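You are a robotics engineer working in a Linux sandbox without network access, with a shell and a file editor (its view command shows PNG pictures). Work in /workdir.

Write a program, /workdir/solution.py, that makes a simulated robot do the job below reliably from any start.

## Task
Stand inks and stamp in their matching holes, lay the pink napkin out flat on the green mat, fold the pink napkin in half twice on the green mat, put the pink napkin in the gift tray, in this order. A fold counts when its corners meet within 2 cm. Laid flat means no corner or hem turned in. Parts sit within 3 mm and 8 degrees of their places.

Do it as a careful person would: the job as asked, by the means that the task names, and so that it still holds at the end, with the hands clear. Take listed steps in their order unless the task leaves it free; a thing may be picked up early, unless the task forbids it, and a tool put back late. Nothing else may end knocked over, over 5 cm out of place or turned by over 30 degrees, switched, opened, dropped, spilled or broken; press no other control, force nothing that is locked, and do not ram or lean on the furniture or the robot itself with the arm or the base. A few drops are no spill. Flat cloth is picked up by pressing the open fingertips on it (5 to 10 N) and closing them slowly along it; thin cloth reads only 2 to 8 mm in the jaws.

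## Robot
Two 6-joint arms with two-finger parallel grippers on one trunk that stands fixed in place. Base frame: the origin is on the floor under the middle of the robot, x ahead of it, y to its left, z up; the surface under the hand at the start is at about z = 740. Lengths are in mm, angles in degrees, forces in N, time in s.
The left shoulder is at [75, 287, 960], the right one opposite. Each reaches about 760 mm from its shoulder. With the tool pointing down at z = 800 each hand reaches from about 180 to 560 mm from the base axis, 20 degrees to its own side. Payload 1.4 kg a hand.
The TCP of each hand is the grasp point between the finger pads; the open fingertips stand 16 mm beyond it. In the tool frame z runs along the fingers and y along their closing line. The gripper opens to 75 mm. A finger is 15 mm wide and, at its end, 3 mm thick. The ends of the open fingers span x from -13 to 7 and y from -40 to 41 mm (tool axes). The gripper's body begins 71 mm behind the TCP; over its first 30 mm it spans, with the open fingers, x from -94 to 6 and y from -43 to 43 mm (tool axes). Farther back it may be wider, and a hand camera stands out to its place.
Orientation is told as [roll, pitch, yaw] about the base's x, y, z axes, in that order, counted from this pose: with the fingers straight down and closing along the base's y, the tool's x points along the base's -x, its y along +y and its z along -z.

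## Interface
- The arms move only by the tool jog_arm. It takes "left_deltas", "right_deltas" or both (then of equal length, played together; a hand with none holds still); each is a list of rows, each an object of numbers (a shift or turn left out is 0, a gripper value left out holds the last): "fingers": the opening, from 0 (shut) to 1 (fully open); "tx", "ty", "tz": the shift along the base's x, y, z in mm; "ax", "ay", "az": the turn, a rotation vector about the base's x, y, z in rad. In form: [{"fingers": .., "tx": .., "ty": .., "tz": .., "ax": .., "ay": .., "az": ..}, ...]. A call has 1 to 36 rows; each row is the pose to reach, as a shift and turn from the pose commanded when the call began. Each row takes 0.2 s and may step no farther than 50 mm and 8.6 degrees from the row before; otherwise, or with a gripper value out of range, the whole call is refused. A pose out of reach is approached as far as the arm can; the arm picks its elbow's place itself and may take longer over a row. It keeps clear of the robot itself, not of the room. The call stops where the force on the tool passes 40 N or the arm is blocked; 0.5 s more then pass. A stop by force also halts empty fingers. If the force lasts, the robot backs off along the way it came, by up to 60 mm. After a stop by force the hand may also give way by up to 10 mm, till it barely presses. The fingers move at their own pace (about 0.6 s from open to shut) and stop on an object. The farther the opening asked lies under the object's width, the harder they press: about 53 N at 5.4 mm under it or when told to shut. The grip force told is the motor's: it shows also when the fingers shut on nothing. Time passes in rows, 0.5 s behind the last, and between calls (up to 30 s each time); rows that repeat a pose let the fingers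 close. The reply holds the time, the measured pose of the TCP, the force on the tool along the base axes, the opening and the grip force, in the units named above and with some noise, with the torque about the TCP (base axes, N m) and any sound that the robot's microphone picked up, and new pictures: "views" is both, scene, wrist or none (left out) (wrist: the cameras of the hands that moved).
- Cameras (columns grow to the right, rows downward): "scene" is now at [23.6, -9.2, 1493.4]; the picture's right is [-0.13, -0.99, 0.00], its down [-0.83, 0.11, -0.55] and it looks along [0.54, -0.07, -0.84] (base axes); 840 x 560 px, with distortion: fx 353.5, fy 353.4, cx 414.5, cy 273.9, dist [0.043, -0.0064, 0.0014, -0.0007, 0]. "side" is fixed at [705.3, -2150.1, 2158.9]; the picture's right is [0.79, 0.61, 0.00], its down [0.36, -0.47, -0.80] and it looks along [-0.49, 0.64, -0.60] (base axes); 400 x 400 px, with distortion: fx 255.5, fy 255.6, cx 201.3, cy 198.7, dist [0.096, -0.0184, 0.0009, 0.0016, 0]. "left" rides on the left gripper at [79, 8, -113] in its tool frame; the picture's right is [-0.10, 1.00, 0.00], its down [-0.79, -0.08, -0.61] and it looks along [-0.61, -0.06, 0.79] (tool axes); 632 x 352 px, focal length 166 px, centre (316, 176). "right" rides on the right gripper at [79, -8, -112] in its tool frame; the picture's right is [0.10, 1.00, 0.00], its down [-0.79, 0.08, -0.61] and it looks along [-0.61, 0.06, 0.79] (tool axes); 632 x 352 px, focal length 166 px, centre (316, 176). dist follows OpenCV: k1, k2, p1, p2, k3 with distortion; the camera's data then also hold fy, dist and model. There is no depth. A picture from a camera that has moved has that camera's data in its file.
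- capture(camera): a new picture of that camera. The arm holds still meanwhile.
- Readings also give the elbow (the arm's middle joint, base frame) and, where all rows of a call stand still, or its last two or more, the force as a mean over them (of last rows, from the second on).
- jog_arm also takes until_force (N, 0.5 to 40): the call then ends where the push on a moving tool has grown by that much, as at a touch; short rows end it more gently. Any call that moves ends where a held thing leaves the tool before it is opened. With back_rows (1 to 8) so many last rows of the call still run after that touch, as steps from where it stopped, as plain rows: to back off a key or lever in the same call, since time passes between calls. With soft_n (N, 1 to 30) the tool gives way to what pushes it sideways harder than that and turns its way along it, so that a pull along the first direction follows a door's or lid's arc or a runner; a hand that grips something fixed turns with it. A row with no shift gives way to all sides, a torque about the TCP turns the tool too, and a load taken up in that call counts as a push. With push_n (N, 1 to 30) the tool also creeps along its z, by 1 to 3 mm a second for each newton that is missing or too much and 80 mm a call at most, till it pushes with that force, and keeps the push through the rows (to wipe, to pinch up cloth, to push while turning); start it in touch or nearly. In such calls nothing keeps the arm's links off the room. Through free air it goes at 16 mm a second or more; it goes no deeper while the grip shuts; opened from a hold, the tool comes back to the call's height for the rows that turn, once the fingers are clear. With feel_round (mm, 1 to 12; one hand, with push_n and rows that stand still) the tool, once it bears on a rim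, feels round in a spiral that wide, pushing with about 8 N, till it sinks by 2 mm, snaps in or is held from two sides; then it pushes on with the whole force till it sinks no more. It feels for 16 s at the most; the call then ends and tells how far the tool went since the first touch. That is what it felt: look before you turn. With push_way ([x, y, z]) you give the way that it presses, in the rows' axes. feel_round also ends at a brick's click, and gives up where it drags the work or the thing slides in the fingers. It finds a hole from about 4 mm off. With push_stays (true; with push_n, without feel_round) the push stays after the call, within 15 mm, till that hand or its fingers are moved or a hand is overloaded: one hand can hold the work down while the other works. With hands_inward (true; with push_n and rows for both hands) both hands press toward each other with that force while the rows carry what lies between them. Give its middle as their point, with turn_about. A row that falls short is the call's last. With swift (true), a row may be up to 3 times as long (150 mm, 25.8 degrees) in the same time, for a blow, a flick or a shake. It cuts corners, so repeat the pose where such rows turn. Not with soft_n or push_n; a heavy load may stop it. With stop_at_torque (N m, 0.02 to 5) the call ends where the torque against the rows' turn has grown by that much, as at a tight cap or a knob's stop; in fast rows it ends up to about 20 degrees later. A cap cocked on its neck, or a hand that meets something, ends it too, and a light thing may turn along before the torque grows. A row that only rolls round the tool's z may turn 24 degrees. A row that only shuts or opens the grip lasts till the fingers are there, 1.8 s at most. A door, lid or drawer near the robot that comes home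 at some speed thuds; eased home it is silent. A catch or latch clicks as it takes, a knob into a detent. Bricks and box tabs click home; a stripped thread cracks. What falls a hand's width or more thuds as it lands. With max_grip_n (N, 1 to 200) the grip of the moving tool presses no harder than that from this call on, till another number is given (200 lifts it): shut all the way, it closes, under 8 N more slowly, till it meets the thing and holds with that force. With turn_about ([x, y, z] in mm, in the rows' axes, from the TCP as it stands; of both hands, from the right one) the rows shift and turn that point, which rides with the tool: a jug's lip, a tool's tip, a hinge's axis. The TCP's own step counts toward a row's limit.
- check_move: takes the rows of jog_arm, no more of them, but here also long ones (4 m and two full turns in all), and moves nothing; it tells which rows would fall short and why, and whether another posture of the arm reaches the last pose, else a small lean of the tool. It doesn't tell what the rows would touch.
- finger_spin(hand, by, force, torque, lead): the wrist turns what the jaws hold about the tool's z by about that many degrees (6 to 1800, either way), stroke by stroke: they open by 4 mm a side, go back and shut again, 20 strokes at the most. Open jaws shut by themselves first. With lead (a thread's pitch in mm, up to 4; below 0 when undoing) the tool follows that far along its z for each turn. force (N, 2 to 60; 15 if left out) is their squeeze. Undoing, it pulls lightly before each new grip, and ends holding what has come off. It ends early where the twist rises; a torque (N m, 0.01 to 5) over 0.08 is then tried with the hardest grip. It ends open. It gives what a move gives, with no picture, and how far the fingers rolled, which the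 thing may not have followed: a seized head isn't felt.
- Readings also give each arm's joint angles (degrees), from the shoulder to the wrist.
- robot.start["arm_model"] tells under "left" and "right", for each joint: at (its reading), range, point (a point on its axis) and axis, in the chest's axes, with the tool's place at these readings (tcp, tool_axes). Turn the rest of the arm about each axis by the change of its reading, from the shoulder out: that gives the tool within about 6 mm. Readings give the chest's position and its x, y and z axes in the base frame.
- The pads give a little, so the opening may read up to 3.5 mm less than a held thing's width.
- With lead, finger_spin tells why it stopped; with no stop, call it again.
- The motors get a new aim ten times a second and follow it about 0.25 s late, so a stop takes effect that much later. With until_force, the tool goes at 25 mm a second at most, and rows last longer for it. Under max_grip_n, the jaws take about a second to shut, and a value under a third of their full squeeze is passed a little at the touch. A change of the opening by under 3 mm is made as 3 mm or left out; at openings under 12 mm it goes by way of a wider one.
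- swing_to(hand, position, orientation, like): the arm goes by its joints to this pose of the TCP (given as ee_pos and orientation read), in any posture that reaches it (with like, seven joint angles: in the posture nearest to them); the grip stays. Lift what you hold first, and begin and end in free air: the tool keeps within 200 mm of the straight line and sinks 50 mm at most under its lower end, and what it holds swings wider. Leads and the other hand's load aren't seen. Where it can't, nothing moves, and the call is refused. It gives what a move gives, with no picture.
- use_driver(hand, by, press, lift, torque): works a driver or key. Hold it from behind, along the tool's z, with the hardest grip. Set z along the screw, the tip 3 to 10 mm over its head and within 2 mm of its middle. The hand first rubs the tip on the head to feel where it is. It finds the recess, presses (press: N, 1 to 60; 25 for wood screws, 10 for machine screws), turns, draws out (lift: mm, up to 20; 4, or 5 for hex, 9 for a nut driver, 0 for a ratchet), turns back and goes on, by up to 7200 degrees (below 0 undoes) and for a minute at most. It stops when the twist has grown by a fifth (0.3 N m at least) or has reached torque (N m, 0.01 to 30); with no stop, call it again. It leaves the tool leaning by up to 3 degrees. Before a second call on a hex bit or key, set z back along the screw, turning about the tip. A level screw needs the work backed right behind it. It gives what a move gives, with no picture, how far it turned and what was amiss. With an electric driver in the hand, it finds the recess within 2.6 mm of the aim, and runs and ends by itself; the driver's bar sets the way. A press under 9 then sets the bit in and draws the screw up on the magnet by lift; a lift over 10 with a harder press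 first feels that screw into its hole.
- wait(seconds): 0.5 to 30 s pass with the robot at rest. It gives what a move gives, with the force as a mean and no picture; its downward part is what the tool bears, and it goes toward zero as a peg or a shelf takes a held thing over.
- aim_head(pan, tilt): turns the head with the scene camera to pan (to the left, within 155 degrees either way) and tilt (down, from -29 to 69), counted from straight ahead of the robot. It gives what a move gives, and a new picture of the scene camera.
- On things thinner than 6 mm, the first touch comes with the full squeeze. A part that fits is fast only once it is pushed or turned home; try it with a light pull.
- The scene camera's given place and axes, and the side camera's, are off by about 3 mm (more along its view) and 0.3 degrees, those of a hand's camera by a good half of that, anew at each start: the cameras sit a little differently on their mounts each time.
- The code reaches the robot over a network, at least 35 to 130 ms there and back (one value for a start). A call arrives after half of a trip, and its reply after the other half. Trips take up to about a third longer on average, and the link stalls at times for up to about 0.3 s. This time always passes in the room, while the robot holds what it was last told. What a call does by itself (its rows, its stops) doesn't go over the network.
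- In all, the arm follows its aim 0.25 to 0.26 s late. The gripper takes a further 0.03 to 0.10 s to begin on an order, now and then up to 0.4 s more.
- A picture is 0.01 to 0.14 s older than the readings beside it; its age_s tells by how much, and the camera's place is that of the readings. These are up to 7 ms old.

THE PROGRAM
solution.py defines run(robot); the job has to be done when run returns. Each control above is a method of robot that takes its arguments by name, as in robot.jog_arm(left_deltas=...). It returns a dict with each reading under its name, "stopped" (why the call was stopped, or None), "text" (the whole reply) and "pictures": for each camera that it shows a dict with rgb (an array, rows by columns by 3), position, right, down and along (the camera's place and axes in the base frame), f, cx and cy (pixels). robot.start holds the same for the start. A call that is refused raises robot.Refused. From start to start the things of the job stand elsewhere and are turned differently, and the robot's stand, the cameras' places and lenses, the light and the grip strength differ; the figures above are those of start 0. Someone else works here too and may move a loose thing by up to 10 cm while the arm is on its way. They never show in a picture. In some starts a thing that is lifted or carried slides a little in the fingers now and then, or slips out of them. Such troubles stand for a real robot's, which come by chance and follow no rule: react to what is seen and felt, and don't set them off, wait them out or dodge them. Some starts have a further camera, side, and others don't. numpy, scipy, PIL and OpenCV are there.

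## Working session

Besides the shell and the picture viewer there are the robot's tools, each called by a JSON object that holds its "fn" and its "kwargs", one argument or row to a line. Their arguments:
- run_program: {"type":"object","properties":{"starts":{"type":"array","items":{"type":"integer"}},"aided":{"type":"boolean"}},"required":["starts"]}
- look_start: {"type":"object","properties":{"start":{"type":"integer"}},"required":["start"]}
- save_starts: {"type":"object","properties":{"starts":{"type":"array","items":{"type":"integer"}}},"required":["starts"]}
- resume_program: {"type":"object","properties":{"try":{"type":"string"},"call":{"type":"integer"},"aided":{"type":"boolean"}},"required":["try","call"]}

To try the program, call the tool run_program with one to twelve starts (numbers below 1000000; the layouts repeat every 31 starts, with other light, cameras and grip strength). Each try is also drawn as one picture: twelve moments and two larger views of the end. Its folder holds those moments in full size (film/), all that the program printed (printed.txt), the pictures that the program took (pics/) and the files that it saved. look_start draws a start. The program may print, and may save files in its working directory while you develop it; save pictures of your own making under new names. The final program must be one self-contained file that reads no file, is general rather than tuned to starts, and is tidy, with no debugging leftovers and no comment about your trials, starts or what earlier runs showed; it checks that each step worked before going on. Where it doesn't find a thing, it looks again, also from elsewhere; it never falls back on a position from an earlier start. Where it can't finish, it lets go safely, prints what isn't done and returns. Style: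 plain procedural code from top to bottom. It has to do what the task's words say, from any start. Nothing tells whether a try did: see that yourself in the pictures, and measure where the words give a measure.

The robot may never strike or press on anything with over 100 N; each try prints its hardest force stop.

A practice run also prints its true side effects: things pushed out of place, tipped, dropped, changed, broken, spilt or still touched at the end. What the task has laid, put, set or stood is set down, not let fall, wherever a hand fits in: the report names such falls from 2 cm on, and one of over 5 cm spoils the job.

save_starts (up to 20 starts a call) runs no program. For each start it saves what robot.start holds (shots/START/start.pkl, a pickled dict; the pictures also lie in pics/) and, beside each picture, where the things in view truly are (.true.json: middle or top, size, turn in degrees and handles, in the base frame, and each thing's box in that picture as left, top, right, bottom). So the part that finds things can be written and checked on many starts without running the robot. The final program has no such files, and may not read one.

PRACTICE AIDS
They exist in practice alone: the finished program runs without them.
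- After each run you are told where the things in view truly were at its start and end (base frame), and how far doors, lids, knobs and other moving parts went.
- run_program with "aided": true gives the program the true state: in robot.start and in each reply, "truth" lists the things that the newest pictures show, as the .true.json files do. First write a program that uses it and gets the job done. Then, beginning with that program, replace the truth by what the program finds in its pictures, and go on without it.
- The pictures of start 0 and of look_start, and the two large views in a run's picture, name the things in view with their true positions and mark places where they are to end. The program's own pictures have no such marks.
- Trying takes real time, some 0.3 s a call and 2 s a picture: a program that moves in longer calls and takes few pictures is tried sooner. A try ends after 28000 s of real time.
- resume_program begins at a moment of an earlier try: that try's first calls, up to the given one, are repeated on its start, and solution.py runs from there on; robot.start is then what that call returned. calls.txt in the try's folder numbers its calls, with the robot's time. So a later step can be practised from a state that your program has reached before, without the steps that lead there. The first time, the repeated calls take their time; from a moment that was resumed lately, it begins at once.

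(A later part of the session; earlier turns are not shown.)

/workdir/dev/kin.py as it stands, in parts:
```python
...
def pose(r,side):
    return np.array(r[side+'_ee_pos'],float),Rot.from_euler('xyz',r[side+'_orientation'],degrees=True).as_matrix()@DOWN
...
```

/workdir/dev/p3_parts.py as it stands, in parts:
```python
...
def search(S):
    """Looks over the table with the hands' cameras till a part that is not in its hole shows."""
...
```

```bash
cd /workdir; cat runs/070_start*/printed.txt | grep '^stopped' | sed 's/row [0-9]*//; s/[0-9][0-9]* N/N/; s/[0-9.]* mm/X mm/g' | cut -c1-200 | sort | uniq -c | sort -rn; cat runs/070_start*/printed.txt | grep '^NOTE' | sed 's/NOTE [0-9]*//; s/[0-9][0-9.]*/N/g' | cut -c1-160 | sort | uniq -c | sort -rn | head; grep -h -E "fold once|centred|hanging|JUDGE|fold again|pinched|pulled \[\[|rolled|taken|pinch \[\('l', \[[-0-9, ]*(-[89][0-9]|-?[0-9]), [-0-9]*\]\)" runs/070_start4/printed.txt | sed 's/  */ /g' | cut -c1-210 | grep -v "pinch .*'r'.*\], \[[-0-9]*, [-0-9]*\]\]\] xx" | head -80
```

```text
     32 stopped: stopped in  (left hand): the held thing left the tool; the commanded pose is now the measured one
     26 stopped: stopped in  (right hand): the held thing left the tool; the commanded pose is now the measured one
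     11 stopped: stopped in  (left hand): the force on the tool passed its limit at N (the readings are from after the stop); the commanded pose is now the measured one
      3 stopped: stopped in  (right hand): the force on the tool passed its limit at N (the readings are from after the stop); the commanded pose is now the measured one
      2 stopped: stopped in  (right hand): the arm was blocked; the commanded pose is now the measured one
     69  ["left hand out of reach, approached as far as the arm can: row N (row N: the arm would meet the robot's body; short by N mm and N degrees)"]
     27  ['left hand out of reach, approached as far as the arm can: row N (row N: the arm would meet the other arm; short by N mm and N degrees)']
      7  ['right hand out of reach, approached as far as the arm can: row N (row N: the arm would meet the other arm; short by N mm and N degrees)']
      6  ["right hand out of reach, approached as far as the arm can: row N (row N: the arm can't take that pose from this posture; short by N mm and N degrees)"]
      3  ['right hand out of reach, approached as far as the arm can: row N (row N: joint N at its end (N is at the shoulder); short by N mm and N degrees)']
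      3  ['left hand out of reach, approached as far as the arm can: row N (row N: joint N at its end (N is at the shoulder); short by N mm and N degrees)']
      3  ["left hand out of reach, approached as far as the arm can: row N (row N: the arm would meet the robot's body; short by N mm and N degrees)", "right hand out o
      2  ['right hand out of reach, approached as far as the arm can: row N (row N: the arm is stretched; short by N mm and N degrees)']
      1  ['left hand out of reach, approached as far as the arm can: row N (row N: the arm would meet the other arm; short by N mm and N degrees)', 'the left forearm le
      1  ['heard: thud']
[350 540s r699] pinch [('l', [446, -71, -41, 18])] [[[-6, -1]], [[0, -2]]] [2.9]
[378 591s r856] pinch [('l', [388, -117, -41, 15])] [[[-5, 0]], [[-2, 1]]] [1.8]
[411 649s r988] pinch [('l', [385, 20, 2, 3]), ('r', [390, -223, 2, 3])] [[[2, 1], [-4, -2]]] [1.8, 1.4]
[432 694s r1081] fold once [360. -68.5 0. ] 136.36231883212602 [[152.0, -150.0, -156.0, 156.0], [156.0, 147.0, -158.0, -155.0]] [ 4. 10. 1. 1.]
[440 710s r1095] centred left 151.8 154.1
[441 711s r1096] centred right 156.7 153.7
[449 724s r1124] pinch [('l', [439, 50, -90, 3]), ('r', [436, -222, 90, 3])] [[[-1, 0], [-1, 2]], [[2, -1], [2, -2]]] [1.6, 1.8]
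[452 732s r1145] hanging [[253.0, 233.0, 234.0, 235.0], [156.0, 148.0, -154.0, -151.0]] [34. 27. 19. 31.] [1.6, 1.8]
[458 744s r1171] JUDGE fold1 [ 8 4 311 309 313 307] rect [158 319] area 222 sides [158 311 154 319] [[130, 137, 139, 140], [156, 154, -157, -153]] [6 1 1 1]
[458 744s r1171] fold again [380. -23.5 -20. ] 56 {'left': 3, 'right': 3} start [[155, 153, -158, -154], [-95, -102, -102, -103]] [6 1 1 1]
[465 754s r1179] centred left 159.5 167.7
[473 766s r1205] pinch [('l', [360, -72, 0, 3])] [[[-1, 1]]] [1.8]
[473 766s r1205] pinched [[-8, -3, 1, 5], [17, 15, 10, 13]] [6 1 1 2] [1.8, 25.8]
[475 769s r1214] pulled [[-18, -13, 20, 29], [16, 15, 20, 24]] [6 1 1 2] [1.8, 25.8]
[478 773s r1233] rolled [[-25, -19, 25, 41], [25, 22, 24, 27]] [6 1 2 2] [1.8, 25.8]
[487 786s r1279] taken, end 129.6 [[-41, -27, 25, 43], [18, 20, 24, 26]] [7 1 2 2] [1.8, 2.6]
[498 806s r1349] JUDGE fold2 [ 13 93 16 112 24 104] rect [137 159] area 126 sides [137 166 94 129] [[89, 84, 76, -13], [-131, -141, -152, -179]] [ 3 10 1 9]
[537 879s r1613] pinch [('l', [450, -115, -43, 24])] [[[-1, 1]]] [1.8]
[579 949s r1779] pinch [('l', [516, 21, 5, 18]), ('r', [539, -214, 5, 6])] [[[-4, 3], [0, 0]], [[-2, -1], [-2, 0]]] [1.3, 1.8]
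[600 994s r1864] fold once [360. -68.5 0. ] 136.10067307120244 [[-156.0, 152.0, 156.0, -155.0], [148.0, 159.0, -155.0, -152.0]] [1. 1. 1. 8.]
[608 1009s r1877] centred left 152.1 155.4
[609 1010s r1878] centred right 158.5 156.6
[620 1026s r1909] pinch [('l', [437, 51, -90, 3]), ('r', [439, -221, 90, 3])] [[[0, -1], [-1, 4]], [[1, -1], [2, -1]]] [1.8, 1.8]
[623 1034s r1931] hanging [[229.0, 232.0, 252.0, 247.0], [154.0, 140.0, -153.0, -147.0]] [27. 35. 27. 23.] [1.8, 1.8]
[629 1046s r1960] JUDGE fold1 [ 6 6 308 302 308 302] rect [161 318] area 220 sides [159 314 149 317] [[130, 136, 139, 138], [155, 155, -153, -147]] [1 1 1 4]
[629 1046s r1960] fold again [380. -23.5 -20. ] 55 {'left': 3, 'right': 3} start [[153, 153, -155, -149], [-94, -100, -99, -98]] [1 1 1 4]
[636 1056s r1968] centred left 168.2 161.6
[644 1068s r1992] pinch [('l', [362, -65, 1, 3])] [[[2, 0]]] [1.8]
[644 1068s r1992] pinched [[-3, -4, 9, 8], [14, 17, 21, 20]] [1 1 1 3] [1.8, 25.8]
[646 1071s r2002] pulled [[-15, -16, 22, 21], [21, 25, 29, 28]] [1 1 1 3] [1.8, 25.8]
[649 1075s r2017] rolled [[-20, -20, 25, 24], [35, 39, 40, 39]] [1 1 1 3] [1.9, 25.8]
[656 1086s r2048] taken, end 127.6 [[-29, -30, 25, 24], [30, 34, 40, 39]] [1 1 1 3] [1.9, 3.0]
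[667 1106s r2117] JUDGE fold2 [16 13 32 6 17 19] rect [120 159] area 120 sides [ 98 128 100 159] [[82, 91, 67, 76], [-170, -156, -178, -169]] [2 2 6 2]
[692 1162s r2289] pinch [('l', [407, -69, -43, 12])] [[[2, 6]], [[-3, -1]]] [0.0]
[708 1189s r2367] pinch [('l', [405, -76, -44, 12])] [[[1, -2]]] [1.9]
[741 1249s r2499] pinch [('l', [377, 22, 5, 3]), ('r', [399, -226, 5, 3])] [[[0, 3], [-1, -1]], [[-1, 1], [0, -1]]] [1.4, 2.1]
[786 1335s r2645] fold once [360. -68.5 0. ] 137.1202027892036 [[149.0, 142.0, -153.0, -149.0], [158.0, -140.0, -162.0, 146.0]] [1. 1. 1. 5.]
[794 1351s r2655] centred left 150.7 153.5
[795 1352s r2656] centred right 157.1 149.9
[806 1368s r2688] pinch [('l', [442, 52, -92, 3]), ('r', [430, -222, 88, 3])] [[[-1, -2], [-1, 5]], [[1, -1], [1, 0]]] [1.8, 0.0]
[811 1376s r2701] JUDGE fold1 [298 312 294 258 427 393] rect [309 318] area 301 sides [310 317 275 309] [[217, 209, -85, -41], [140, -158, -163, 146]] [1 1 1 5]
[822 1399s r2741] pinch [('l', [324, 40, -8, 3]), ('r', [290, -201, -8, 3])] [[[2, 1], [-2, -2]]] [1.8, 1.8]
[843 1445s r2832] fold once [360. -68.5 0. ] 136.61704485504654 [[150.0, 144.0, -155.0, -146.0], [156.0, -142.0, -153.0, 154.0]] [1. 1. 1. 6.]
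[851 1460s r2844] centred left 150.4 153.5
[852 1461s r2845] centred right 157.2 157.1
[860 1477s r2874] pinch [('l', [437, 58, -90, 3]), ('r', [438, -215, 90, 3])] [[[2, -2], [1, 2]]] [1.9, 1.8]
[863 1484s r2892] hanging [[244.0, 241.0, 242.0, 226.0], [150.0, -143.0, -156.0, 152.0]] [23. 46. 23. 25.] [1.9, 1.8]
[869 1496s r2922] JUDGE fold1 [293 311 22 12 307 297] rect [162 318] area 223 sides [157 312 159 318] [[134, 125, 142, 123], [154, -139, -153, 158]] [6 3 2 1]
[869 1496s r2923] fold again [380. -23.5 -20. ] 57 {'left': 3, 'right': 3} start [[151, -142, -156, 155], [-101, -85, -101, -90]] [6 3 2 1]
[875 1506s r2929] centred left 158.2 161.9
[884 1520s r2963] pinch [('l', [360, -70, 1, 3])] [[[0, 2]], [[3, 0]]] [1.8]
[884 1520s r2963] pinched [[-6, 8, 3, -5], [13, 15, 16, 14]] [7 2 3 1] [1.8, 25.8]
[886 1523s r2973] pulled [[-23, 24, 15, -13], [18, 26, 25, 17]] [13 2 3 5] [1.8, 25.8]
[889 1528s r2989] rolled [[-25, 29, 17, -12], [29, 31, 31, 24]] [11 1 3 1] [1.8, 25.8]
[896 1540s r3025] taken, end 135.4 [[-34, 29, 17, -12], [26, 30, 31, 23]] [8 2 3 1] [1.8, 1.8]
[901 1547s r3044] JUDGE fold2 [228 282 31 29 255 255] rect [166 280] area 206 sides [156 280 155 271] [[109, 95, 111, 100], [118, -110, -137, 145]] [8 2 3 1]
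[911 1571s r3100] pinch [('l', [452, 36, 0, 3]), ('r', [457, -171, 0, 3])] [[[2, -2], [-1, -1]]] [2.1, 1.6]
[956 1670s r3393] pinch [('l', [392, -107, -48, 15])] [[[-1, -1]]] [1.9]
[1005 1761s r3673] pinch [('l', [341, -61, -40, 3])] [[[2, -3]], [[-6, 1]], [[-2, 0]]] [1.9]
[1038 1817s r3817] pinch [('l', [505, 101, -22, 6]), ('r', [424, -102, -22, 3])] [[[-3, -1], [-2, -1]]] [1.8, 1.8]
```

```bash
cd /workdir; cat > dev/f2.py <<'E'
import sys,glob,re
run=sys.argv[1];a,b=sys.argv[2],sys.argv[3];pat=sys.argv[4] if len(sys.argv)>4 else '.'
for d in sorted(glob.glob('/workdir/runs/%s_start*'%run),key=lambda s:int(s.split('start')[1])):
    on=False
    for l in open(d+'/printed.txt'):
        x=re.sub(r' +',' ',re.sub(r'^\[(\d+) \d+s r\d+\]',r'\1',l.strip())).replace('[ ','[')
        if a in l: on=True; print('--',d.split('start')[1],end=' ')
        if on and (a in l or re.search(pat,l)): print(re.sub(r'out of reach, approached as far as the arm can: row \d+|; the commanded pose.*','',x)[:170])
        if b in l: on=False
E
python3 dev/f2.py 070 "fold again" "JUDGE" "taken|NOTE|stopped|hanging|JUDGE" | sed "s/fold again.*start/start/; s/sides \[[^]]*\]//"
```

```text
-- 0 608 start [[156, 137, -156, -155], [-100, -95, -97, -101]] [4 24 2 1]
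638 taken, end 125.7 [[-21, -16, 36, 35], [29, 28, 20, 21]] [5 15 2 1] [2.3, 0.0]
643 JUDGE fold2 [17 3 241 255 255 241] rect [163 264] area 201  [[106, 102, 108, 111], [132, 118, -123, -123]] [5 15 2 1]
-- 0 710 start [[156, 144, -156, -155], [-103, -104, -97, -100]] [3 11 2 1]
737 taken, end 119.2 [[-27, -27, 39, 35], [27, 28, 20, 23]] [3 12 4 1] [2.3, 1.9]
742 JUDGE fold2 [15 4 234 249 246 237] rect [165 263] area 199  [[107, 107, 112, 112], [126, 114, -120, -123]] [3 12 4 1]
-- 3 428 start [[-156, 156, 158, -157], [-100, -103, -100, -99]] [1 2 2 1]
stopped: stopped in row 3 (left hand): the held thing left the tool
458 taken, end 136.7 [[13, -27, -29, 23], [61, 25, 27, 56]] [1 2 2 3] [1.7, 2.9]
462 hanging [[233.0, 267.0, 277.0, 227.0], [-57.0, -73.0, -53.0, -68.0]] [13. 45. 49. 30.] [1.7, 2.7]
468 JUDGE fold2 [27 44 23 24 37 26] rect [159 164] area 153  [[119, 100, 106, 97], [-82, -69, -48, -91]] [1 16 8 2]
-- 4 458 start [[155, 153, -158, -154], [-95, -102, -102, -103]] [6 1 1 1]
487 taken, end 129.6 [[-41, -27, 25, 43], [18, 20, 24, 26]] [7 1 2 2] [1.8, 2.6]
NOTE 490 ['right hand  (row 4: the arm would meet the other arm; short by 9.0 mm and 3.0 degrees)']
498 JUDGE fold2 [13 93 16 112 24 104] rect [137 159] area 126  [[89, 84, 76, -13], [-131, -141, -152, -179]] [3 10 1 9]
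-- 4 629 start [[153, 153, -155, -149], [-94, -100, -99, -98]] [1 1 1 4]
656 taken, end 127.6 [[-29, -30, 25, 24], [30, 34, 40, 39]] [1 1 1 3] [1.9, 3.0]
NOTE 659 ['right hand  (row 4: the arm would meet the other arm; short by 12.0 mm and 3.0 degrees)']
667 JUDGE fold2 [16 13 32 6 17 19] rect [120 159] area 120  [[82, 91, 67, 76], [-170, -156, -178, -169]] [2 2 6 2]
-- 4 869 start [[151, -142, -156, 155], [-101, -85, -101, -90]] [6 3 2 1]
896 taken, end 135.4 [[-34, 29, 17, -12], [26, 30, 31, 23]] [8 2 3 1] [1.8, 1.8]
901 JUDGE fold2 [228 282 31 29 255 255] rect [166 280] area 206  [[109, 95, 111, 100], [118, -110, -137, 145]] [8 2 3 1]
-- 5 596 start [[-154, 157, 156, -155], [-105, -99, -101, -100]] [1 1 9 2]
622 taken, end 132.2 [[22, -42, -41, 23], [38, 23, 24, 38]] [1 1 9 2] [2.5, 2.9]
626 hanging [[251.0, 298.0, 300.0, 196.0], [-92.0, -28.0, -9.0, -104.0]] [43. 77. 83. 63.] [2.2, 2.9]
632 JUDGE fold2 [86 97 21 21 102 82] rect [153 162] area 149  [[88, 93, 94, 68], [-118, -33, -16, -109]] [1 17 4 1]
-- 5 994 start [[-156, 149, 154, -155], [-102, -96, -99, -100]] [13 13 8 4]
1025 taken, end 134.4 [[31, -36, -29, 29], [27, 21, 24, 24]] [12 10 8 4] [2.5, 2.9]
NOTE 1028 ['left hand  (row 11: the arm would meet the other arm; short by 6.0 mm and 2.0 degrees)']
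1036 JUDGE fold2 [98 25 62 31 38 72] rect [143 155] area 133  [[-27, 65, 11, -6], [-128, -92, -123, -104]] [3 0 3 1]
-- 8 721 start [[-158, 143, 155, -156], [-106, -95, -101, -104]] [1 2 2 1]
NOTE 737 ["left hand  (row 9: the arm would meet the robot's body; short by 5.0 mm and 1.0 degrees)"]
747 taken, end 130.9 [[33, -28, -28, 29], [29, 23, 22, 28]] [1 3 3 1] [2.1, 3.0]
NOTE 748 ["left hand  (row 3: the arm would meet the robot's body; short by 11.0 mm and 1.0 degrees)"]
NOTE 753 ["left hand  (row 1: the arm would meet the robot's body; short by 10.0 mm and 1.0 degrees)"]
NOTE 756 ["left hand  (row 1: the arm would meet the robot's body; short by 34.0 mm and 5.0 degrees)"]
NOTE 759 ["left hand  (row 1: the arm would meet the robot's body; short by 19.0 mm and 4.0 degrees)"]
762 JUDGE fold2 [229 243 13 2 241 231] rect [167 255] area 158  [[121, 111, 118, 120], [-114, 115, 127, -116]] [1 3 2 1]
-- 8 1130 start [[158, 141, -160, -155], [-96, -90, -98, -104]] [1 20 3 2]
1159 taken, end 118.9 [[-28, -29, 44, 41], [23, 25, 19, 21]] [1 20 2 1] [2.4, 8.2]
1163 hanging [[248.0, 283.0, 244.0, 241.0], [-66.0, -82.0, -92.0, -72.0]] [16. 62. 42. 16.] [2.3, 8.0]
1169 JUDGE fold2 [42 39 20 6 45 38] rect [167 177] area 162  [[148, 112, 116, 144], [-62, -78, -94, -68]] [1 18 5 1]
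-- 9 682 start [[159, -155, -163, 140], [-92, -97, -97, -82]] [5 1 6 2]
710 taken, end 128.8 [[-32, 24, 45, -35], [8, 22, 17, 6]] [3 1 5 2] [1.7, 2.8]
714 hanging [[298.0, 280.0, 283.0, 288.0], [-44.0, -46.0, -77.0, -46.0]] [51. 45. 62. 75.] [1.7, 2.8]
720 JUDGE fold2 [6 108 18 97 23 97] rect [164 166] area 159  [[102, 96, 83, 87], [-115, -116, -127, -20]] [11 13 5 19]
-- 9 1020 start [[156, -150, -157, 155], [-96, -100, -97, -100]] [5 7 1 1]
1046 taken, end 129.2 [[-27, 34, 28, -26], [22, 45, 44, 20]] [6 6 1 1] [1.8, 2.8]
1050 hanging [[293.0, 255.0, 268.0, 279.0], [-31.0, -54.0, -58.0, -59.0]] [58. 47. 40. 46.] [2.0, 2.7]
1056 JUDGE fold2 [17 12 17 10 16 13] rect [159 163] area 154  [[99, 92, 110, 101], [-89, -79, -79, -89]] [20 8 12 10]
-- 12 464 start [[155, 157, -156, -155], [-102, -101, -101, -96]] [6 6 4 11]
492 taken, end 129.6 [[-32, -28, 28, 40], [28, 21, 28, 26]] [4 6 4 11] [1.6, 2.9]
496 hanging [[281.0, 270.0, 270.0, 258.0], [-60.0, -62.0, -79.0, -79.0]] [58. 40. 48. 62.] [1.6, 2.9]
502 JUDGE fold2 [8 26 13 26 12 33] rect [166 169] area 161  [[92, 100, 96, 69], [-100, -99, -109, -110]] [9 9 1 1]
-- 12 763 start [[-151, 156, 149, -149], [-102, -98, -102, -97]] [15 9 5 1]
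790 taken, end 139.1 [[24, -23, -13, 15], [35, 35, 40, 38]] [10 10 5 1] [1.6, 2.2]
794 hanging [[233.0, 250.0, 262.0, 177.0], [-92.0, -69.0, 89.0, 106.0]] [38. 46. 9. 1.] [1.6, 2.4]
800 JUDGE fold2 [14 106 167 210 166 205] rect [197 253] area 183  [[113, 104, 195, 112], [-98, -93, 47, 112]] [2 12 7 1]
-- 12 982 start [[-159, -156, 158, 145], [-94, -92, -96, -94]] [8 5 1 14]
1009 taken, end 127.1 [[38, 31, -29, -38], [21, 19, 26, 27]] [9 4 1 13] [1.8, 2.9]
1013 hanging [[249.0, 252.0, 282.0, 288.0], [-78.0, -79.0, -74.0, -32.0]] [32. 36. 43. 74.] [1.8, 2.9]
1019 JUDGE fold2 [5 36 9 32 8 28] rect [160 163] area 155  [[113, 110, 118, 87], [-84, -87, -90, -84]] [1 4 4 20]
-- 16 545 start [[157, 151, -158, -154], [-104, -103, -100, -98]] [5 5 1 1]
574 taken, end 122.2 [[-14, -22, 42, 35], [43, 40, 26, 23]] [5 7 2 1] [1.8, 2.8]
NOTE 577 ['left hand  (row 9: the arm would meet the other arm; short by 6.0 mm and 3.0 degrees)']
585 JUDGE fold2 [30 30 98 41 72 67] rect [129 147] area 117  [[166, 170, 116, 134], [-114, -84, -166, -141]] [3 2 1 1]
-- 18 680 start [[-157, 152, 156, -150], [-100, -97, -99, -101]] [1 10 13 8]
707 taken, end 137.8 [[21, -25, -30, 37], [25, 18, 23, 27]] [1 8 11 8] [1.6, 6.5]
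711 hanging [[183.0, 319.0, 273.0, 262.0], [85.0, 80.0, -56.0, -79.0]] [1. 4. 44. 62.] [1.9, 6.5]
717 JUDGE fold2 [54 32 242 230 210 263] rect [172 286] area 186  [[163, 165, 103, 76], [93, 124, -108, -120]] [1 46 12 1]
-- 19 824 start [[151, -155, -154, 155], [-97, -105, -100, -100]] [6 1 2 8]
NOTE 841 ["left hand  (row 9: the arm would meet the robot's body; short by 23.0 mm and 3.0 degrees)"]
851 taken, end 120.8 [[-12, 43, 45, -13], [42, 19, 18, 44]] [7 1 2 9] [2.0, 3.1]
855 hanging [[284.0, 284.0, 247.0, 289.0], [-35.0, -60.0, -92.0, -62.0]] [17. 62. 62. 44.] [2.0, 3.1]
861 JUDGE fold2 [57 46 26 34 78 28] rect [184 184] area 167  [[145, 93, 83, 122], [-59, -82, -106, -82]] [11 4 9 1]
```

```bash
cd /workdir; for f in dev/old_p5.py dev/old_p5b.py dev/old_p6.py; do echo "== $f"; grep -A2 '^def ' $f | grep -E '^def |"""' | cut -c1-190; done; for i in $(seq 10 44); do echo "exp$i: $(wc -l < dev/exp$i.py) $(grep -h '^def \|^#' dev/exp$i.py | sed 's/(.*//; s/def //' | tr '\n' ' ' | cut -c1-150)"; done; ls runs | tr '\n' ' '
```

```text
== dev/old_p5.py
def fold_once(S, line):
    """Lifts the flat napkin along its middle line and lays it down doubled."""
def rolled(S, side, xy, z, yaw, roll):
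    """The pose with the fingertips at a point and the hand rolled over to its own side."""
def fold_again(S, line):
    """Lifts the doubled napkin along its short middle line, one hand behind the other, and lays it down in four layers."""
def put_in_tray(S, line):
    """Lifts the folded napkin by its last fold and lays it on the tray's floor."""
== dev/old_p5b.py
def strung(S, frame, ahead, height, holds):
    """Poses of both hands abreast in a frame, with the fingers trailing along its x as far as reach demands.
def sweep(S, stages, **options):
    """Leads both hands through these poses.  False if they were stopped or lost the napkin."""
def abreast(left, right):
    """The frame that has these points on its y axis, and half their distance."""
def laying_frame(S, turn, footprint, wish, holds):
    """The frame near a wished point in which both hands can lay the hanging napkin down on the mat."""
def swing_over(S, start, frame, holds, later):
    """Lifts the napkin in one frame and carries it to where its descent begins in another, changing to the later holds."""
def lay_doubled(S, frame, holds):
    """Lays the hanging napkin down so that it trails from the frame's origin along its x."""
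def fold_once(S, line):
    """Lifts the flat napkin along its middle line and lays it down doubled, the fold toward the robot."""
def fold_again(S, line):
    """Lifts the doubled napkin along its short middle line, turns it and lays it down in four layers.
def misfit(line, length, breadth):
    """By how many mm an outline differs from an oblong of this size."""
def fold_twice(S):
    """Lays the napkin flat and folds it twice, beginning anew if a fold turns out badly.  Gives the packet's outline."""
== dev/old_p6.py
def with_tray(S, frame):
    """The scene as it would be with the tray in another frame."""
def on_wall(frame, hold, height):
    """The left hand's pose with its fingertips astride the tray's wall, at a height over the rim."""
def way_between(start, goal, count):
def strain(S, side, pose, points):
    """The cost of a pose that is near the joints' limits or near other things."""
def wall_grip(S, goal, packet=None):
    """The best (cost, hold) for carrying the tray to a frame, with the fingers clear of a packet that lies in it."""
def carry_tray(S, goal, packet=None):
    """Lifts the tray a little by its wall and sets it down in another frame."""
def move_tray(S, goal, within=12.0, loaded=False):
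    """Brings the tray to a frame and checks that it got there.  loaded: the folded napkin lies in it."""
def tray_faults(S, frames):
    """By how many mm the tray, in each of these frames, would come too near the wall, the trunk or the table's edge."""
def make_room(S):
    """Moves the tray to the left where it covers so much of the mat that the napkin does not fit beside it."""
def lay_frame(tray, quarter):
    """The frame in which the packet is laid on the tray's floor, along one of the tray's four ways."""
def facing(S, stages, trail, opening):
    """The cost and the holds of two hands that face each other on the packet's fold, at each (frame, ahead, height)."""
def into_tray(S, quarter):
    """The cost and the holds for laying the packet into the tray where it stands."""
def fold_edge(line):
    """The frame that has its origin in the middle of the packet's near edge and its x across the packet."""
def tray_stand(S, line):
    """The tray's frame, beside the packet, and the way of laying that suit both arms best."""
def take_packet(S, edge, holds):
    """Grips the packet's fold: one finger of each hand rests on it while the other pushes the edge up against it."""
def put_in_tray(S, line):
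    """Brings the tray beside the folded napkin and lays the napkin into it.  False if the hands lost it."""
exp10: 10 run 
exp11: 40 look facing run 
exp12: 18 run 
exp13: 10 run 
exp14: 25 flat_errors run 
exp15: 36 gaps shown run 
exp16: 7 run 
exp17: 13 gaps shown run 
exp18: 18 run 
exp19: 10 run 
exp20: 18 run 
exp21: 24 run 
exp22: 20 run 
exp23: 16 run 
exp24: 14 run 
exp25: 13 run 
exp26: 15 run 
exp27: 18 run 
exp28: 20 run 
exp29: 9 run 
exp30: 31 grab cycle run 
exp31: 9 run 
exp32: 34 scoop cycle run 
exp33: 31 grab cycle run 
exp34: 9 run 
exp35: 9 run 
exp36: 18 run 
exp37: 51 shovel st take_end zlay run 
exp38: 23 run 
exp39: 36 fold_again run 
exp40: 41 fold_again run 
exp41: 40 fold_again run 
exp42: 12 run 
exp43: 40 fold_again run 
exp44: 43 settle_log fold_again run 
002_start2 003_start1 003_start13 004_start2 005_start2 006_start2 007_start2 008_start2 009_start2 010_start2 011_start0 011_start10 011_start3 011_start7 012_start0 013_start12 013_start3 014_start12 014_start3 015_start3 016_start12 016_start3 017_start12 017_start3 018_start2 019_start2 020_start2 021_start0 021_start10 021_start12 021_start13 021_start3 021_start5 022_start0 022_start10 022_start12 022_start13 022_start3 022_start5 023_start0 023_start10 023_start14 023_start2 023_start4 023_start7 024_start11 024_start16 024_start2 024_start4 024_start5 024_start7 025_start2 026_start2 027_start2 028_start2 029_start2 030_start2 031_start2 032_start2 033_start2 034_start2 035_start2 036_start2 037_start2 038_start2 039_start2 040_start2 041_start2 042_start2 043_start2 044_start2 045_start2 046_start2 047_start2 048_start2 049_start2 050_start2 051_start2 052_start2 053_start0 053_start1 053_start12 053_start17 053_start18 053_start19 053_start5 053_start8 054_start2 055_start2 056_start2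 057_start2 058_start2 059_start2 060_start2 061_start2 062_start2 063_start2 064_start2 065_start2 066_start2 067_start2 068_start2 069_start2 070_start0 070_start1 070_start12 070_start16 070_start17 070_start18 070_start19 070_start3 070_start4 070_start5 070_start8 070_start9 
```

```bash
cd /workdir; for i in 21 22 28 30 32 33 36 37 38; do echo "=== exp$i"; cut -c1-220 dev/exp$i.py; done; for r in 033 036 037 038 039 040 041 042 043 044 045 046 047 048 049 050 051 052; do echo "== $r"; grep -v '^ *$' runs/${r}_start2/printed.txt | grep -E "JUDGE|RESULT" | sed 's/  */ /g' | cut -c1-110 | tail -3; done
```

```text
=== exp21
def run(robot):
    S=restore(robot);rng=np.random.default_rng(1)
    try:
        line=look_at_napkin(S);C=four_corners(line);yaw=np.degrees(frame_of(C)[2])
        far,near=(C[0]+C[1])/2-20*toward(yaw),(C[2]+C[3])/2+20*toward(yaw);half=np.linalg.norm(far-near)/2
        pinch(S,{'left':(near,yaw,stance(S,'left',near,yaw,34)[1])});naplog('B')
        move(S,{'left':rolled(S,'left',near,MAT_Z+18,yaw,52)},hold=1);settle(S,['left'],2,2)
        pinch(S,{'right':(far,yaw,stance(S,'right',far,yaw,34)[1])});naplog('A')
        move(S,{'left':rolled(S,'left',near,MAT_Z+60,yaw,30),'right':rolled(S,'right',far,MAT_Z+60,yaw,35)});naplog('lift')
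        frame=np.r_[S['mat'][0]-85,S['mat'][1]-30,np.radians(15)];L=156
        def stage(a,h,rA,rB,taut): return {'right':aloft(S,'right',from_frame(frame,[a,-half-taut],0),MAT_Z+h,-75,2,rA),'left':aloft(S,'left',from_frame(frame,[a,half+taut],0),MAT_Z+h,-75,25,-rB)}
        def go(pts,*v,**k):
            st=[stage(a,h,*v) for a,h in pts];move(S,{s:[p[s] for p in st] for s in SIDES},**k)
        move(S,{'left':rolled(S,'left',near,MAT_Z+170,yaw,20),'right':rolled(S,'right',far,MAT_Z+170,yaw,45)})
        for k in range(10):
            rA,rB=[(52,0),(40,10),(60,-10),(30,20),(52,0)][k%5];taut=[4,12][k//5];a1,late=(70,30)
            run=a1+late+L-44
            go([(run*.6,L*.8),(run,L+16)][k==0:],rA,rB,taut,step=32,hold=3);settle(S,SIDES,4,1);up=nap()
            go([(run-a1,L-20),(late,24),(0,14)],rA,rB,taut,step=26,hold=2)
            say('LAY',rA,rB,taut,to_frame(frame,nap()).astype(int).tolist(),gaps().max(),'up',up[:,2],[width(S,s) for s in SIDES])
            keep(S,head_picture(S),'laid')
            if not all(holds_cloth(S,s) for s in SIDES): break
        release(S,opening=30);shown(S,'fold2');checkpoint(S,'twice')
    except Exception: print(traceback.format_exc())
=== exp22
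def run(robot):
    S=restore(robot);rng=np.random.default_rng()
    try:
        line=look_at_napkin(S);C=four_corners(line)
        d=unit(C[3]-C[1]);h=heading(d)
        V=VARIANT if VARIANT is not None else rng.integers(4)
        inset,turn,opening=[(40,90,34),(14,90,40),(36,180,34),(34,135,34)][V]
        spot=C[1]+inset*d;yaw=wrap(h+turn,180)
        say('variant',V,spot,yaw,gaps())
        ok=pinch(S,{'left':(spot,yaw,stance(S,'left',spot,yaw,opening)[1])},opening);naplog('pinched')
        keep(S,head_picture(S),'pinched')
        L=226-inset
        move(S,{'left':[aloft(S,'left',spot+d*30,MAT_Z+110,yaw),aloft(S,'left',spot+d*90,MAT_Z+L+20,yaw)]},step=20,hold=3);naplog('up')
        keep(S,hand_picture(S,'left'),'up');keep(S,head_picture(S),'up')
        frame=np.r_[500,0,np.radians(h)]
        def st(a,z): return aloft(S,'left',from_frame(frame,[a,0],0),MAT_Z+z,yaw)
        move(S,{'left':st(L+30,L+20)},step=20,hold=3)
        move(S,{'left':[st(L-10,L-20),st(20,24),st(0,14)]},step=20,hold=2);naplog('laid')
        release(S,['left'],30);shown(S,'carry%d'%V)
    except Exception: print(traceback.format_exc())
=== exp28
def run(robot):
    S=restore(robot)
    def T(tag): say(tag,{k:v for k,v in DEV['truth']['gift tray'].items() if k not in('name','box','size')},[DEV['truth'][NAMES[c]]['foot_top_z'][0] for c in HOLES],[DEV['truth'][NAMES[c]]['tilt'] for c in HOLES],DEV['tr
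    try:
        for u,v,shift,turn in ((-103,-45,(0,110),20),(103,-45,(0,-110),-20),(103,-20,(0,60),0)):
            look_for_tray(S);T('before')
            spot=from_frame(S['tray'],[u,v],0)[:2];bearing=heading(spot-arm_base('left'));yaw=bearing+wrap(np.degrees(S['tray'][2])+90-bearing,180)
            goal=S['tray']+np.r_[shift,np.radians(turn)];end=from_frame(goal,[u,v],0)[:2]
            moved=dict(S,tray=S['tray']+[2000,0,0]);c=[stance(moved,'left',spot,yaw,22),stance(dict(moved,feet={}),'left',end,yaw+turn,22)];say(spot,yaw,c);lean=max(c[0][1],c[1][1])
            R=tool(yaw,lean);R2=tool(yaw+turn,lean)
            travel(S,'left',tips_at(at(spot,RIM_Z+15),R),hold=1,fingers={'left':22});settle(S,['left'],2,3)
            move(S,{'left':tips_at(at(spot,RIM_Z-16),R)},step=10,hold=1);settle(S,['left'],2.5,2)
            grip(S,{'left':[14,7,0,0]},rows=4);T('gripped %.1f'%width(S,'left'))
            for z in (-8,0,10):
                move(S,{'left':tips_at(at(spot,RIM_Z+z),R)},step=5,hold=2);settle(S,['left'],2.5,2);T('lift %d'%(z+16))
            keep(S,head_picture(S),'lifted')
            move(S,{'left':tips_at(at(end,RIM_Z+10),R2)},step=8,turn=2,hold=2);settle(S,['left'],3,2);T('moved');keep(S,head_picture(S),'moved')
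            move(S,{'left':tips_at(at(end,RIM_Z-18),R2)},step=5,hold=2);let_go(S,'left',22);T('down');look_for_tray(S);say('error',(S['tray']-goal)*[1,1,57.3])
    except Exception: print(traceback.format_exc())
    print(' \n'*1100)
=== exp30
def grab(S,edge,side,aside,lean,inside=30,out=10,roll=0,force=4,follow=1,rows=6,dz=2,then=None):
    turn=-90*SIDES[side];opening=inside+out;up=opening/2*np.sin(np.radians(roll));half=opening/2*np.cos(np.radians(roll))
    bite=lambda a:{side:(from_frame(edge,[a,aside],0)[:2],np.degrees(edge[2])+turn,lean,-np.sign(turn)*roll)}
    pr=lambda s:pressing(S,side,over(bite(half-out+follow*half*s),dz+up*(1-s))[side],force)
    come_down(S,bite(half-out),opening,up+15);a=nap()
    move(S,{side:[over(bite(half-out),dz+up)[side],pr(0)]},step=10,hold=2);f=S['reply'][side+'_force'];p0=to_frame(edge,tips(S,side));p,R=hand(S,side);z0=(p+TIP*R[:,2]-MAT_Z)[2]
    keep(S,hand_picture(S,side),'grabbed')
    if not move(S,{side:[pr(s) for s in np.linspace(0,1,rows+1)[1:]]},hold=2,fingers={side:np.linspace(opening,0,rows+1)[1:]}): grip(S,{side:0})
    p,R=hand(S,side);p1=to_frame(edge,tips(S,side))
    say(side,'f',f,S['reply'][side+'_force'],'w',width(S,side),'tips',p0,z0.round(1),p1,(p+TIP*R[:,2]-MAT_Z)[2].round(1),'shift',(to_frame(edge,nap())-to_frame(edge,a)).T.round().tolist())
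    keep(S,hand_picture(S,side),'grabbed')
    hold=aside,turn,then or lean,roll
    move(S,strung(S,edge,p1[0],10,{side:hold}),hold=1)
    return p1[0],hold
def cycle(S,V):
    line=look_at_napkin(S,z=CLOTH_Z+6);edge=fold_edge(line);say('==',V);say('before',to_frame(edge,nap()).T.round().tolist(),gaps().max())
    got={side:grab(S,edge,side,**V[side[0]]) for side in V.get('order',('left','right'))}
    x=np.mean([g[0] for g in got.values()]);holds={s:g[1] for s,g in got.items()}
    later={s:(h[0],h[1],V.get('leans',(32,20))[s=='right'],V.get('trail',30)) for s,h in holds.items()}
    sweep(S,[strung(S,edge,a,h,holds) for a,h in ((x,25),(90,120))]+[strung(S,edge,240,190,later)],step=24,hold=3)
    say('hang',to_frame(edge,nap()).T.round().tolist(),932-nap()[:,2],[width(S,s) for s in SIDES])
    lay_doubled(S,np.r_[from_frame(edge,[45,0],0)[:2],edge[2]],later,((220,187),(130,137),(30,31),(0,14)))
    release(S,opening=26,height=14);S['tag']='after';line=look_at_napkin(S,z=CLOTH_Z+6);say('AFTER',to_frame(fold_edge(line),nap()).T.round().tolist(),gaps().max())
def run(robot):
    S=restore(robot);S['F']=dict(trail=10)
    try:
        for V in VARIANT:
            cycle(S,V)
            if gaps().max()>35: break
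    except Exception: print(traceback.format_exc())
    print(' \n'*1100)
=== exp32
def scoop(S,edge,side,aside,lean,roll=55,w=30,depth=28,force=1.5,step=5):
    turn=-90*SIDES[side];c,s=np.cos(np.radians(roll)),np.sin(np.radians(roll))
    bite=lambda a,w:{side:(from_frame(edge,[a+w/2*c,aside],0)[:2],np.degrees(edge[2])+turn,lean,-np.sign(turn)*roll)}
    pose=lambda a,w,z=0:over(bite(a,w),(w/2+3)*s+z+7*np.sin(np.radians(lean))*c)[side]
    pr=lambda a,w:pressing(S,side,pose(a,w),force)
    say(side,'margin',margin(S,side,*pose(-18,w)),'room',room(S,side,pose(-18,w),hand_points(w)),room(S,side,pose(depth,0),hand_points(0)))
    come_down(S,bite(-18,w),w,(w/2+3)*s+10);a=nap()
    move(S,{side:[pose(-18,w),pr(-18,w)]},step=10,hold=2);f=S['reply'][side+'_force']
    move(S,{side:pr(depth,w)},step=step,hold=2);p,R=hand(S,side)
    say(side,'f',f,S['reply'][side+'_force'],'lower tip',to_frame(edge,tips(S,side))-[w/2*c,0],((p+TIP*R[:,2]-MAT_Z)[2]-(w/2+3)*s).round(1),'shift',(to_frame(edge,nap())-to_frame(edge,a)).T.round().tolist())
    keep(S,hand_picture(S,side),'under');keep(S,head_picture(S),'under')
    ws=np.linspace(w,0,6)[1:]
    if not move(S,{side:[pose(depth,x,1) for x in ws]},hold=2,fingers={side:ws}): grip(S,{side:0})
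    say(side,'w',width(S,side),'shift',(to_frame(edge,nap())-to_frame(edge,a)).T.round().tolist())
    return aside,turn,lean,roll
def cycle(S,V):
    line=look_at_napkin(S,z=CLOTH_Z+6);edge=fold_edge(line);say('==',V);say('before',to_frame(edge,nap()).T.round().tolist(),gaps().max())
    holds={}
    for side in V.get('order',('right','left')):
        holds[side]=scoop(S,edge,side,**V[side[0]])
        if V.get('h1'): move(S,strung(S,edge,28,V['h1'],{side:holds[side]}),step=8,hold=1)
    later={s:h[:3]+(V.get('trail',30),) for s,h in holds.items()}
    sweep(S,[strung(S,edge,a,h,holds) for a,h in ((28,10),(28,30),(90,120))]+[strung(S,edge,220,190,later)],step=24,hold=3)
    say('hang',to_frame(edge,nap()).T.round().tolist(),932-nap()[:,2],[width(S,s) for s in SIDES])
    lay_doubled(S,np.r_[from_frame(edge,[25,0],0)[:2],edge[2]],later,((220,187),(130,137),(30,31),(0,14)))
    release(S,opening=26,height=14);S['tag']='after';line=look_at_napkin(S,z=CLOTH_Z+6);say('AFTER',to_frame(fold_edge(line),nap()).T.round().tolist(),gaps().max())
def run(robot):
    S=restore(robot);S['F']=dict(trail=10)
    try:
        for V in VARIANT:
            cycle(S,V)
            if gaps().max()>40: break
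    except Exception: print(traceback.format_exc())
    print(' \n'*1100)
=== exp33
def grab(S,edge,side,aside,lean,inside=30,out=10,roll=0,force=4,follow=1,rows=6,dz=2,then=None):
    turn=-90*SIDES[side];opening=inside+out;up=opening/2*np.sin(np.radians(roll));half=opening/2*np.cos(np.radians(roll))
    bite=lambda a:{side:(from_frame(edge,[a,aside],0)[:2],np.degrees(edge[2])+turn,lean,-np.sign(turn)*roll)}
    pr=lambda s:pressing(S,side,over(bite(half-out+follow*half*s),dz+up*(1-s))[side],force)
    come_down(S,bite(half-out),opening,up+15);a=nap()
    move(S,{side:[over(bite(half-out),dz+up)[side],pr(0)]},step=10,hold=2);f=S['reply'][side+'_force'];p0=to_frame(edge,tips(S,side));p,R=hand(S,side);z0=(p+TIP*R[:,2]-MAT_Z)[2]
    keep(S,hand_picture(S,side),'grabbed')
    if not move(S,{side:[pr(s) for s in np.linspace(0,1,rows+1)[1:]]},hold=2,fingers={side:np.linspace(opening,0,rows+1)[1:]}): grip(S,{side:0})
    p,R=hand(S,side);p1=to_frame(edge,tips(S,side))
    say(side,'f',f,S['reply'][side+'_force'],'w',width(S,side),'tips',p0,z0.round(1),p1,(p+TIP*R[:,2]-MAT_Z)[2].round(1),'shift',(to_frame(edge,nap())-to_frame(edge,a)).T.round().tolist())
    keep(S,hand_picture(S,side),'grabbed')
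    hold=aside,turn,then or lean,roll
    move(S,strung(S,edge,p1[0],10,{side:hold}),hold=1)
    return p1[0],hold
def cycle(S,V):
    line=look_at_napkin(S,z=CLOTH_Z+6);edge=fold_edge(line);say('==',V);say('before',to_frame(edge,nap()).T.round().tolist(),gaps().max())
    x,hold=grab(S,edge,'left',0,6,**V['g'])
    P=lambda a,h,t:strung(S,edge,a,h,{'left':hold[:3]+(t,)})['left']
    for path in V['paths']:
        move(S,{'left':[P(*p) for p in path]},step=V.get('step',20),hold=3)
        say('at',path[-1],to_frame(edge,nap()).T.round().tolist(),nap()[:,2]-742,width(S,'left'),gaps().max())
        if path is V['paths'][0]: keep(S,hand_picture(S,'left'),'grabbed');
    release(S,['left'],opening=26,height=10);S['tag']='after';line=look_at_napkin(S,z=CLOTH_Z+6);say('AFTER',to_frame(fold_edge(line),nap()).T.round().tolist(),gaps().max())
def run(robot):
    S=restore(robot);S['F']=dict(trail=10)
    try:
        for V in VARIANT:
            cycle(S,V)
            if gaps().max()>35: break
    except Exception: print(traceback.format_exc())
    print(' \n'*1100)
=== exp36
def run(robot):
    S=restore(robot)
    D=[((202,174),(142,138),(30,24),(0,12)),((240,168),(130,126),(40,26),(0,14)),((260,168),(150,110),(60,26),(0,14)),((240,175),(200,150),(90,30),(0,14))]
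    try:
        line=look_at_napkin(S);bites=middle_bites(S,line);start,half=abreast(bites['left'][0],bites['right'][0])
        say('flat',to_frame(start,corners(S)).T.round().tolist(),half)
        H=lambda taut,trail:{side:(sign*(half+taut),-90*sign,bites[side][2],trail) for side,sign in SIDES.items()}
        frames=frames_round(S,[0]);frame=best_frame(S,frames,oblong(-5,200,160),[],4.0,np.hypot(frames[:,0]-350,frames[:,1])/5)
        pinch(S,bites);sweep(S,[strung(S,start,0,HANG,H(6,0))],step=26,hold=3);say('up',to_frame(start,corners(S)).T.round().tolist(),nap()[:,2]-742)
        for k,(d,taut,trail) in enumerate(VARIANT):
            holds=H(taut,trail)
            if k==0: swing_over(S,start,frame,holds,holds,D[d])
            else: sweep(S,[strung(S,frame,100,130,holds),strung(S,frame,D[d][0][0]-40,200,holds),strung(S,frame,*D[d][0],holds)],step=30,hold=3)
            lay_doubled(S,frame,holds,D[d]);say('LAID',d,taut,trail,to_frame(frame,corners(S)).T.round().tolist(),gaps()[:2],[round(margin(S,s,*S['aim'][s])) for s in SIDES],[width(S,s) for s in SIDES])
            keep(S,head_picture(S),'after')
        release(S,opening=26,height=14);line=shown(S,'after');say(to_frame(frame,corners(S)).T.round().tolist(),to_frame(frame,four_corners(line)).T.round().tolist());checkpoint(S,'once')
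    except Exception: print(traceback.format_exc())
    print(' \n'*1100)
=== exp37
V0=dict(h=60,inward=42,depth=26,opening=56,roll=50,x0=66,x1=130,z=5,inside=35,turn=35,back=22,side=(25,20))
def shovel(S,end,along,depth,opening,V,z=None):
    R=tool(np.degrees(end[2]),0,V['roll']);up=R[:,1]*np.sign(R[2,1])
    return tips_at(from_frame(end,[along,depth],MAT_Z+(z or V['z']))+up*opening/2,R)
def st(tag,fr): say(tag,to_frame(fr,corners(CUR[0])).T.round().tolist(),(nap()[:,2]-742).round().tolist(),[width(CUR[0],s) for s in SIDES],[to_frame(fr,tips(CUR[0],s)).round().tolist() for s in SIDES])
CUR=[None]
def take_end(S,line,V):
    c=four_corners(line);end=np.r_[c[3],np.radians(heading(c[0]-c[3]))];diag=end+[0,0,np.pi/4];st('start',end)
    spot=from_frame(diag,[V['inside'],0],0)[:2];yaw=np.degrees(diag[2])-90
    if not pinch(S,{'left':(spot,yaw,stance(S,'left',spot,yaw,34)[1])},34,7,16): return None
    st('pinched',end)
    move(S,{'left':towing(S,diag,V['inward'],V['h'])},step=14,hold=1);settle(S,['left'],3,2);st('lifted',end)
    P=lambda a,d,o=V['opening'],z=None:shovel(S,end,a,d,o,V,z)
    travel(S,'right',P(V['x0']+20,-55,z=50),hold=1,fingers={'right':V['opening']})
    move(S,{'right':P(V['x0'],-25)},step=15,hold=1);settle(S,['right'],2,3);keep(S,hand_picture(S,'right'),'g');keep(S,head_picture(S),'g')
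    move(S,{'right':P(V['x0'],V['depth'])},step=10,hold=1);settle(S,['right'],2,2);st('in',end);keep(S,hand_picture(S,'right'),'g')
    move(S,{'right':P(V['x1'],V['depth'])},step=8,hold=1);settle(S,['right'],2,2);st('traced',end);keep(S,hand_picture(S,'right'),'g')
    op=np.linspace(V['opening'],0,7)[1:]
    if not move(S,{'right':[P(V['x1'],V['depth'],o,V['z']+3) for o in op]},hold=2,fingers={'right':op}): grip(S,{'right':0})
    st('shut',end);keep(S,hand_picture(S,'right'),'g')
    return end
def zlay(S,V):
    start,half=abreast(tips(S,'left'),tips(S,'right'));half=V.get('half',57)
    H=lambda t:{'left':(half,-120,15,t and 35),'right':(-half,-90,-15,t and 45)}
    frame=np.r_[V.get('at',(340,-90)),np.radians(V['turn'])]
    goal=np.r_[from_frame(frame,[-40,0],0)[:2],frame[2]];mid=np.r_[from_frame(start,[120,0],0)[:2],start[2]]
    sweep(S,[strung(S,start,15,90,H(1))],step=16,hold=1);st('up',start);keep(S,hand_picture(S,'right'),'g')
    sweep(S,[strung(S,start,120,230,H(0))]+[strung(S,mid+(goal-mid)*s,0,z,H(0)) for s,z in ((.33,300),(.66,315),(1,315))],step=26,turn=5,hold=3);settle(S,SIDES,4,1)
    st('hang',frame);keep(S,hand_picture(S,'right'),'g');keep(S,head_picture(S),'g')
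    sweep(S,[strung(S,frame,a,z,H(0)) for a,z in ((60,268),(130,215),(190,150))],step=26,hold=2);st('half',frame)
    pic=head_picture(S);line=napkin_outline(pic,S['mat']);keep(S,dict(pic,line=line),'after')
    C=corners(S);low=C[np.argsort(to_frame(frame,C)[:,0])[:2]].mean(0);e=to_frame(frame,low)
    uv=to_frame(frame,line);near=uv[(np.abs(uv[:,1]-(e[1]+78))<50)&(uv[:,0]<e[0]+40)];a,b=np.polyfit(near[:,1],near[:,0],1)
    f2=np.r_[low,frame[2]-np.arctan(a)];f2[:2]=from_frame(f2,[0,78],0)[:2];S['last']=f2;say('free end',e,np.degrees(a),a*e[1]+b)
    f3=np.r_[from_frame(f2,[0,(V['side'][1]-V['side'][0])/2],0)[:2],f2[2]]
    sweep(S,[strung(S,f3,a,z,H(t)) for a,z,t in ((150,145,0),(95,115,1),(50,65,1),(V['back'],25,1))],step=20,hold=1);settle(S,SIDES,2,3)
    sweep(S,[strung(S,f3,V['back'],14,H(1))],step=10,hold=1);settle(S,SIDES,2,2);st('down',f2);keep(S,hand_picture(S,'right'),'g')
    grip(S,dict.fromkeys(SIDES,16));st('open',f2)
    move(S,{s:[(p-R[:,2]*d+UP*u,R) for d,u in ((30,0),(50,40))] for s,(p,R) in S['aim'].items()},step=14,hold=1);st('off',f2)
    S['tag']='after';line=look_at_napkin(S,z=CLOTH_Z+2);judged(S,line)
def run(robot):
    S=restore(robot);CUR[0]=S;V=dict(V0,**VARIANT)
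    try:
        line=look_at_napkin(S)
        if area(line)>70000:
            look_for_tray(S);make_room(S);line=look_at_napkin(S)
            fold_once(S,line);release(S,opening=26,height=14);S['tag']='after';line=look_at_napkin(S,z=CLOTH_Z+2);judged(S,line);checkpoint(S,'once')
        if take_end(S,line,V) is not None and all(holds_cloth(S,s) for s in SIDES):
            checkpoint(S,'held');zlay(S,V);checkpoint(S,'twice')
    except Exception: print(traceback.format_exc())
    print(' \n'*1100)
=== exp38
def run(robot):
    S=restore(robot)
    try:
        line=look_at_napkin(S);r=lambda a:np.round(a).astype(int).tolist()
        for off,force,inset,opening,mode in VARIANT:
            C=corners(S);fr=np.r_[C.mean(0),np.radians(heading(C[0]+C[1]-C[2]-C[3])-90)]
            spot=from_frame(fr,[-inset,off],0)[:2];yaw=np.degrees(fr[2])
            b={'right':(spot,yaw,stance(S,'right',spot,yaw,opening)[1])}
            come_down(S,b,opening);press(S,b,force);f=S['reply']['right_force'][2];before=to_frame(fr,nap());t0=to_frame(fr,tips(S,'right'))
            if mode=='drag':
                for way in (-1,0):
                    b2={'right':(from_frame(fr,[-inset,off+22*way],0)[:2],)+b['right'][1:]}
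                    move(S,{'right':pressing(S,'right',over(b2,0)['right'],force)},step=6,hold=2)
                    say('DRAG',force,f,r(to_frame(fr,tips(S,'right'))-t0),r((to_frame(fr,nap())-before).T))
            else:
                n=int(opening/mode);steps=np.linspace(opening,0,n+1)[1:];ok=grip(S,{'right':np.where(steps<4,0,steps)},rows=n)
                d=(to_frame(fr,nap())-before)[:,1];w=width(S,'right');t1=to_frame(fr,tips(S,'right'));keep(S,hand_picture(S,'right'),'g');press(S,b,force)
                grip(S,{'right':np.linspace(0,opening,n+1)[1:]},rows=n)
                say('PINCH',off,force,inset,opening,mode,'f',f,ok,'w',w,'at',r(t0),r(t1),'top',r(d[3]-d[0]),'bottom',r(d[2]-d[1]),'d',r(d))
            move(S,over(b,40),step=14,hold=1);say('   after',r((to_frame(fr,nap())-before).T),gaps()[:2])
        shown(S,'after')
    except Exception: print(traceback.format_exc())
    print(' \n'*1100)
== 033
[539 870s r439] RESULT end [ 15 18 258 281 269 270] [155 287 159 281] [165 290] 211 {'taut': 4, 'opening': 36,
== 036
[460 736s r206] RESULT end [ 5 13 255 269 256 268] [166 325 159 271] [317 165] 216 {'taut': 4, 'opening': 36, 
== 037
[453 734s r250] RESULT end [ 23 29 269 303 284 288] [165 317 159 303] [172 319] 222 {'taut': 4, 'opening': 36,
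== 038
[447 735s r217] RESULT end [ 16 26 256 286 268 275] [167 317 156 288] [176 316] 218 {'taut': 4, 'opening': 36,
== 039
[454 749s r257] RESULT end [ 13 26 273 287 274 286] [163 317 157 287] [315 169] 219 {'taut': 4, 'opening': 36,
== 040
[453 744s r226] RESULT end [ 10 32 271 295 276 291] [152 320 166 295] [320 172] 221 {'taut': 4, 'opening': 36,
== 041
[448 752s r498] RESULT fold2 [16 11 9 18 7 3] [150 155 155 158] [158 160] 154 {'far': 18, 'near': 16, 'h1': 16
== 042
== 043
[489 824s r218] RESULT tray [30 5 32 5 2 33] [163 170 154 157] [171 164] 160 {'trail': 10, 'inside': 30}
[508 853s r264] RESULT home [30 5 32 4 3 32] [160 170 157 154] [163 170] 159 {'trail': 10, 'inside': 30}
== 044
== 045
[438 715s r225] RESULT fold2 [20 12 19 7 5 19] [157 160 157 152] [163 159] 155 {'far': 18, 'near': 16, 'h1': 1
== 046
== 047
== 048
== 049
== 050
[452 738s r50] RESULT after [18 10 18 0 10 18] [164 159 161 153] [167 160] 158 {'beta': 60, 'radius': 110, 'to
[496 800s r195] RESULT after [ 3 6 92 86 93 86] [100 255 120 178] [131 240] 151 {'beta': 60, 'radius': 110, 't
== 051
[485 783s r182] RESULT after [14 11 17 14 11 26] [181 157 164 139] [178 154] 158 {'inside': (22, 27, 32), 'nip
== 052
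[429 715s r298] RESULT after [ 2 6 309 311 310 310] [156 313 153 318] [319 161] 221 {'taut': 4, 'opening': 36,
```

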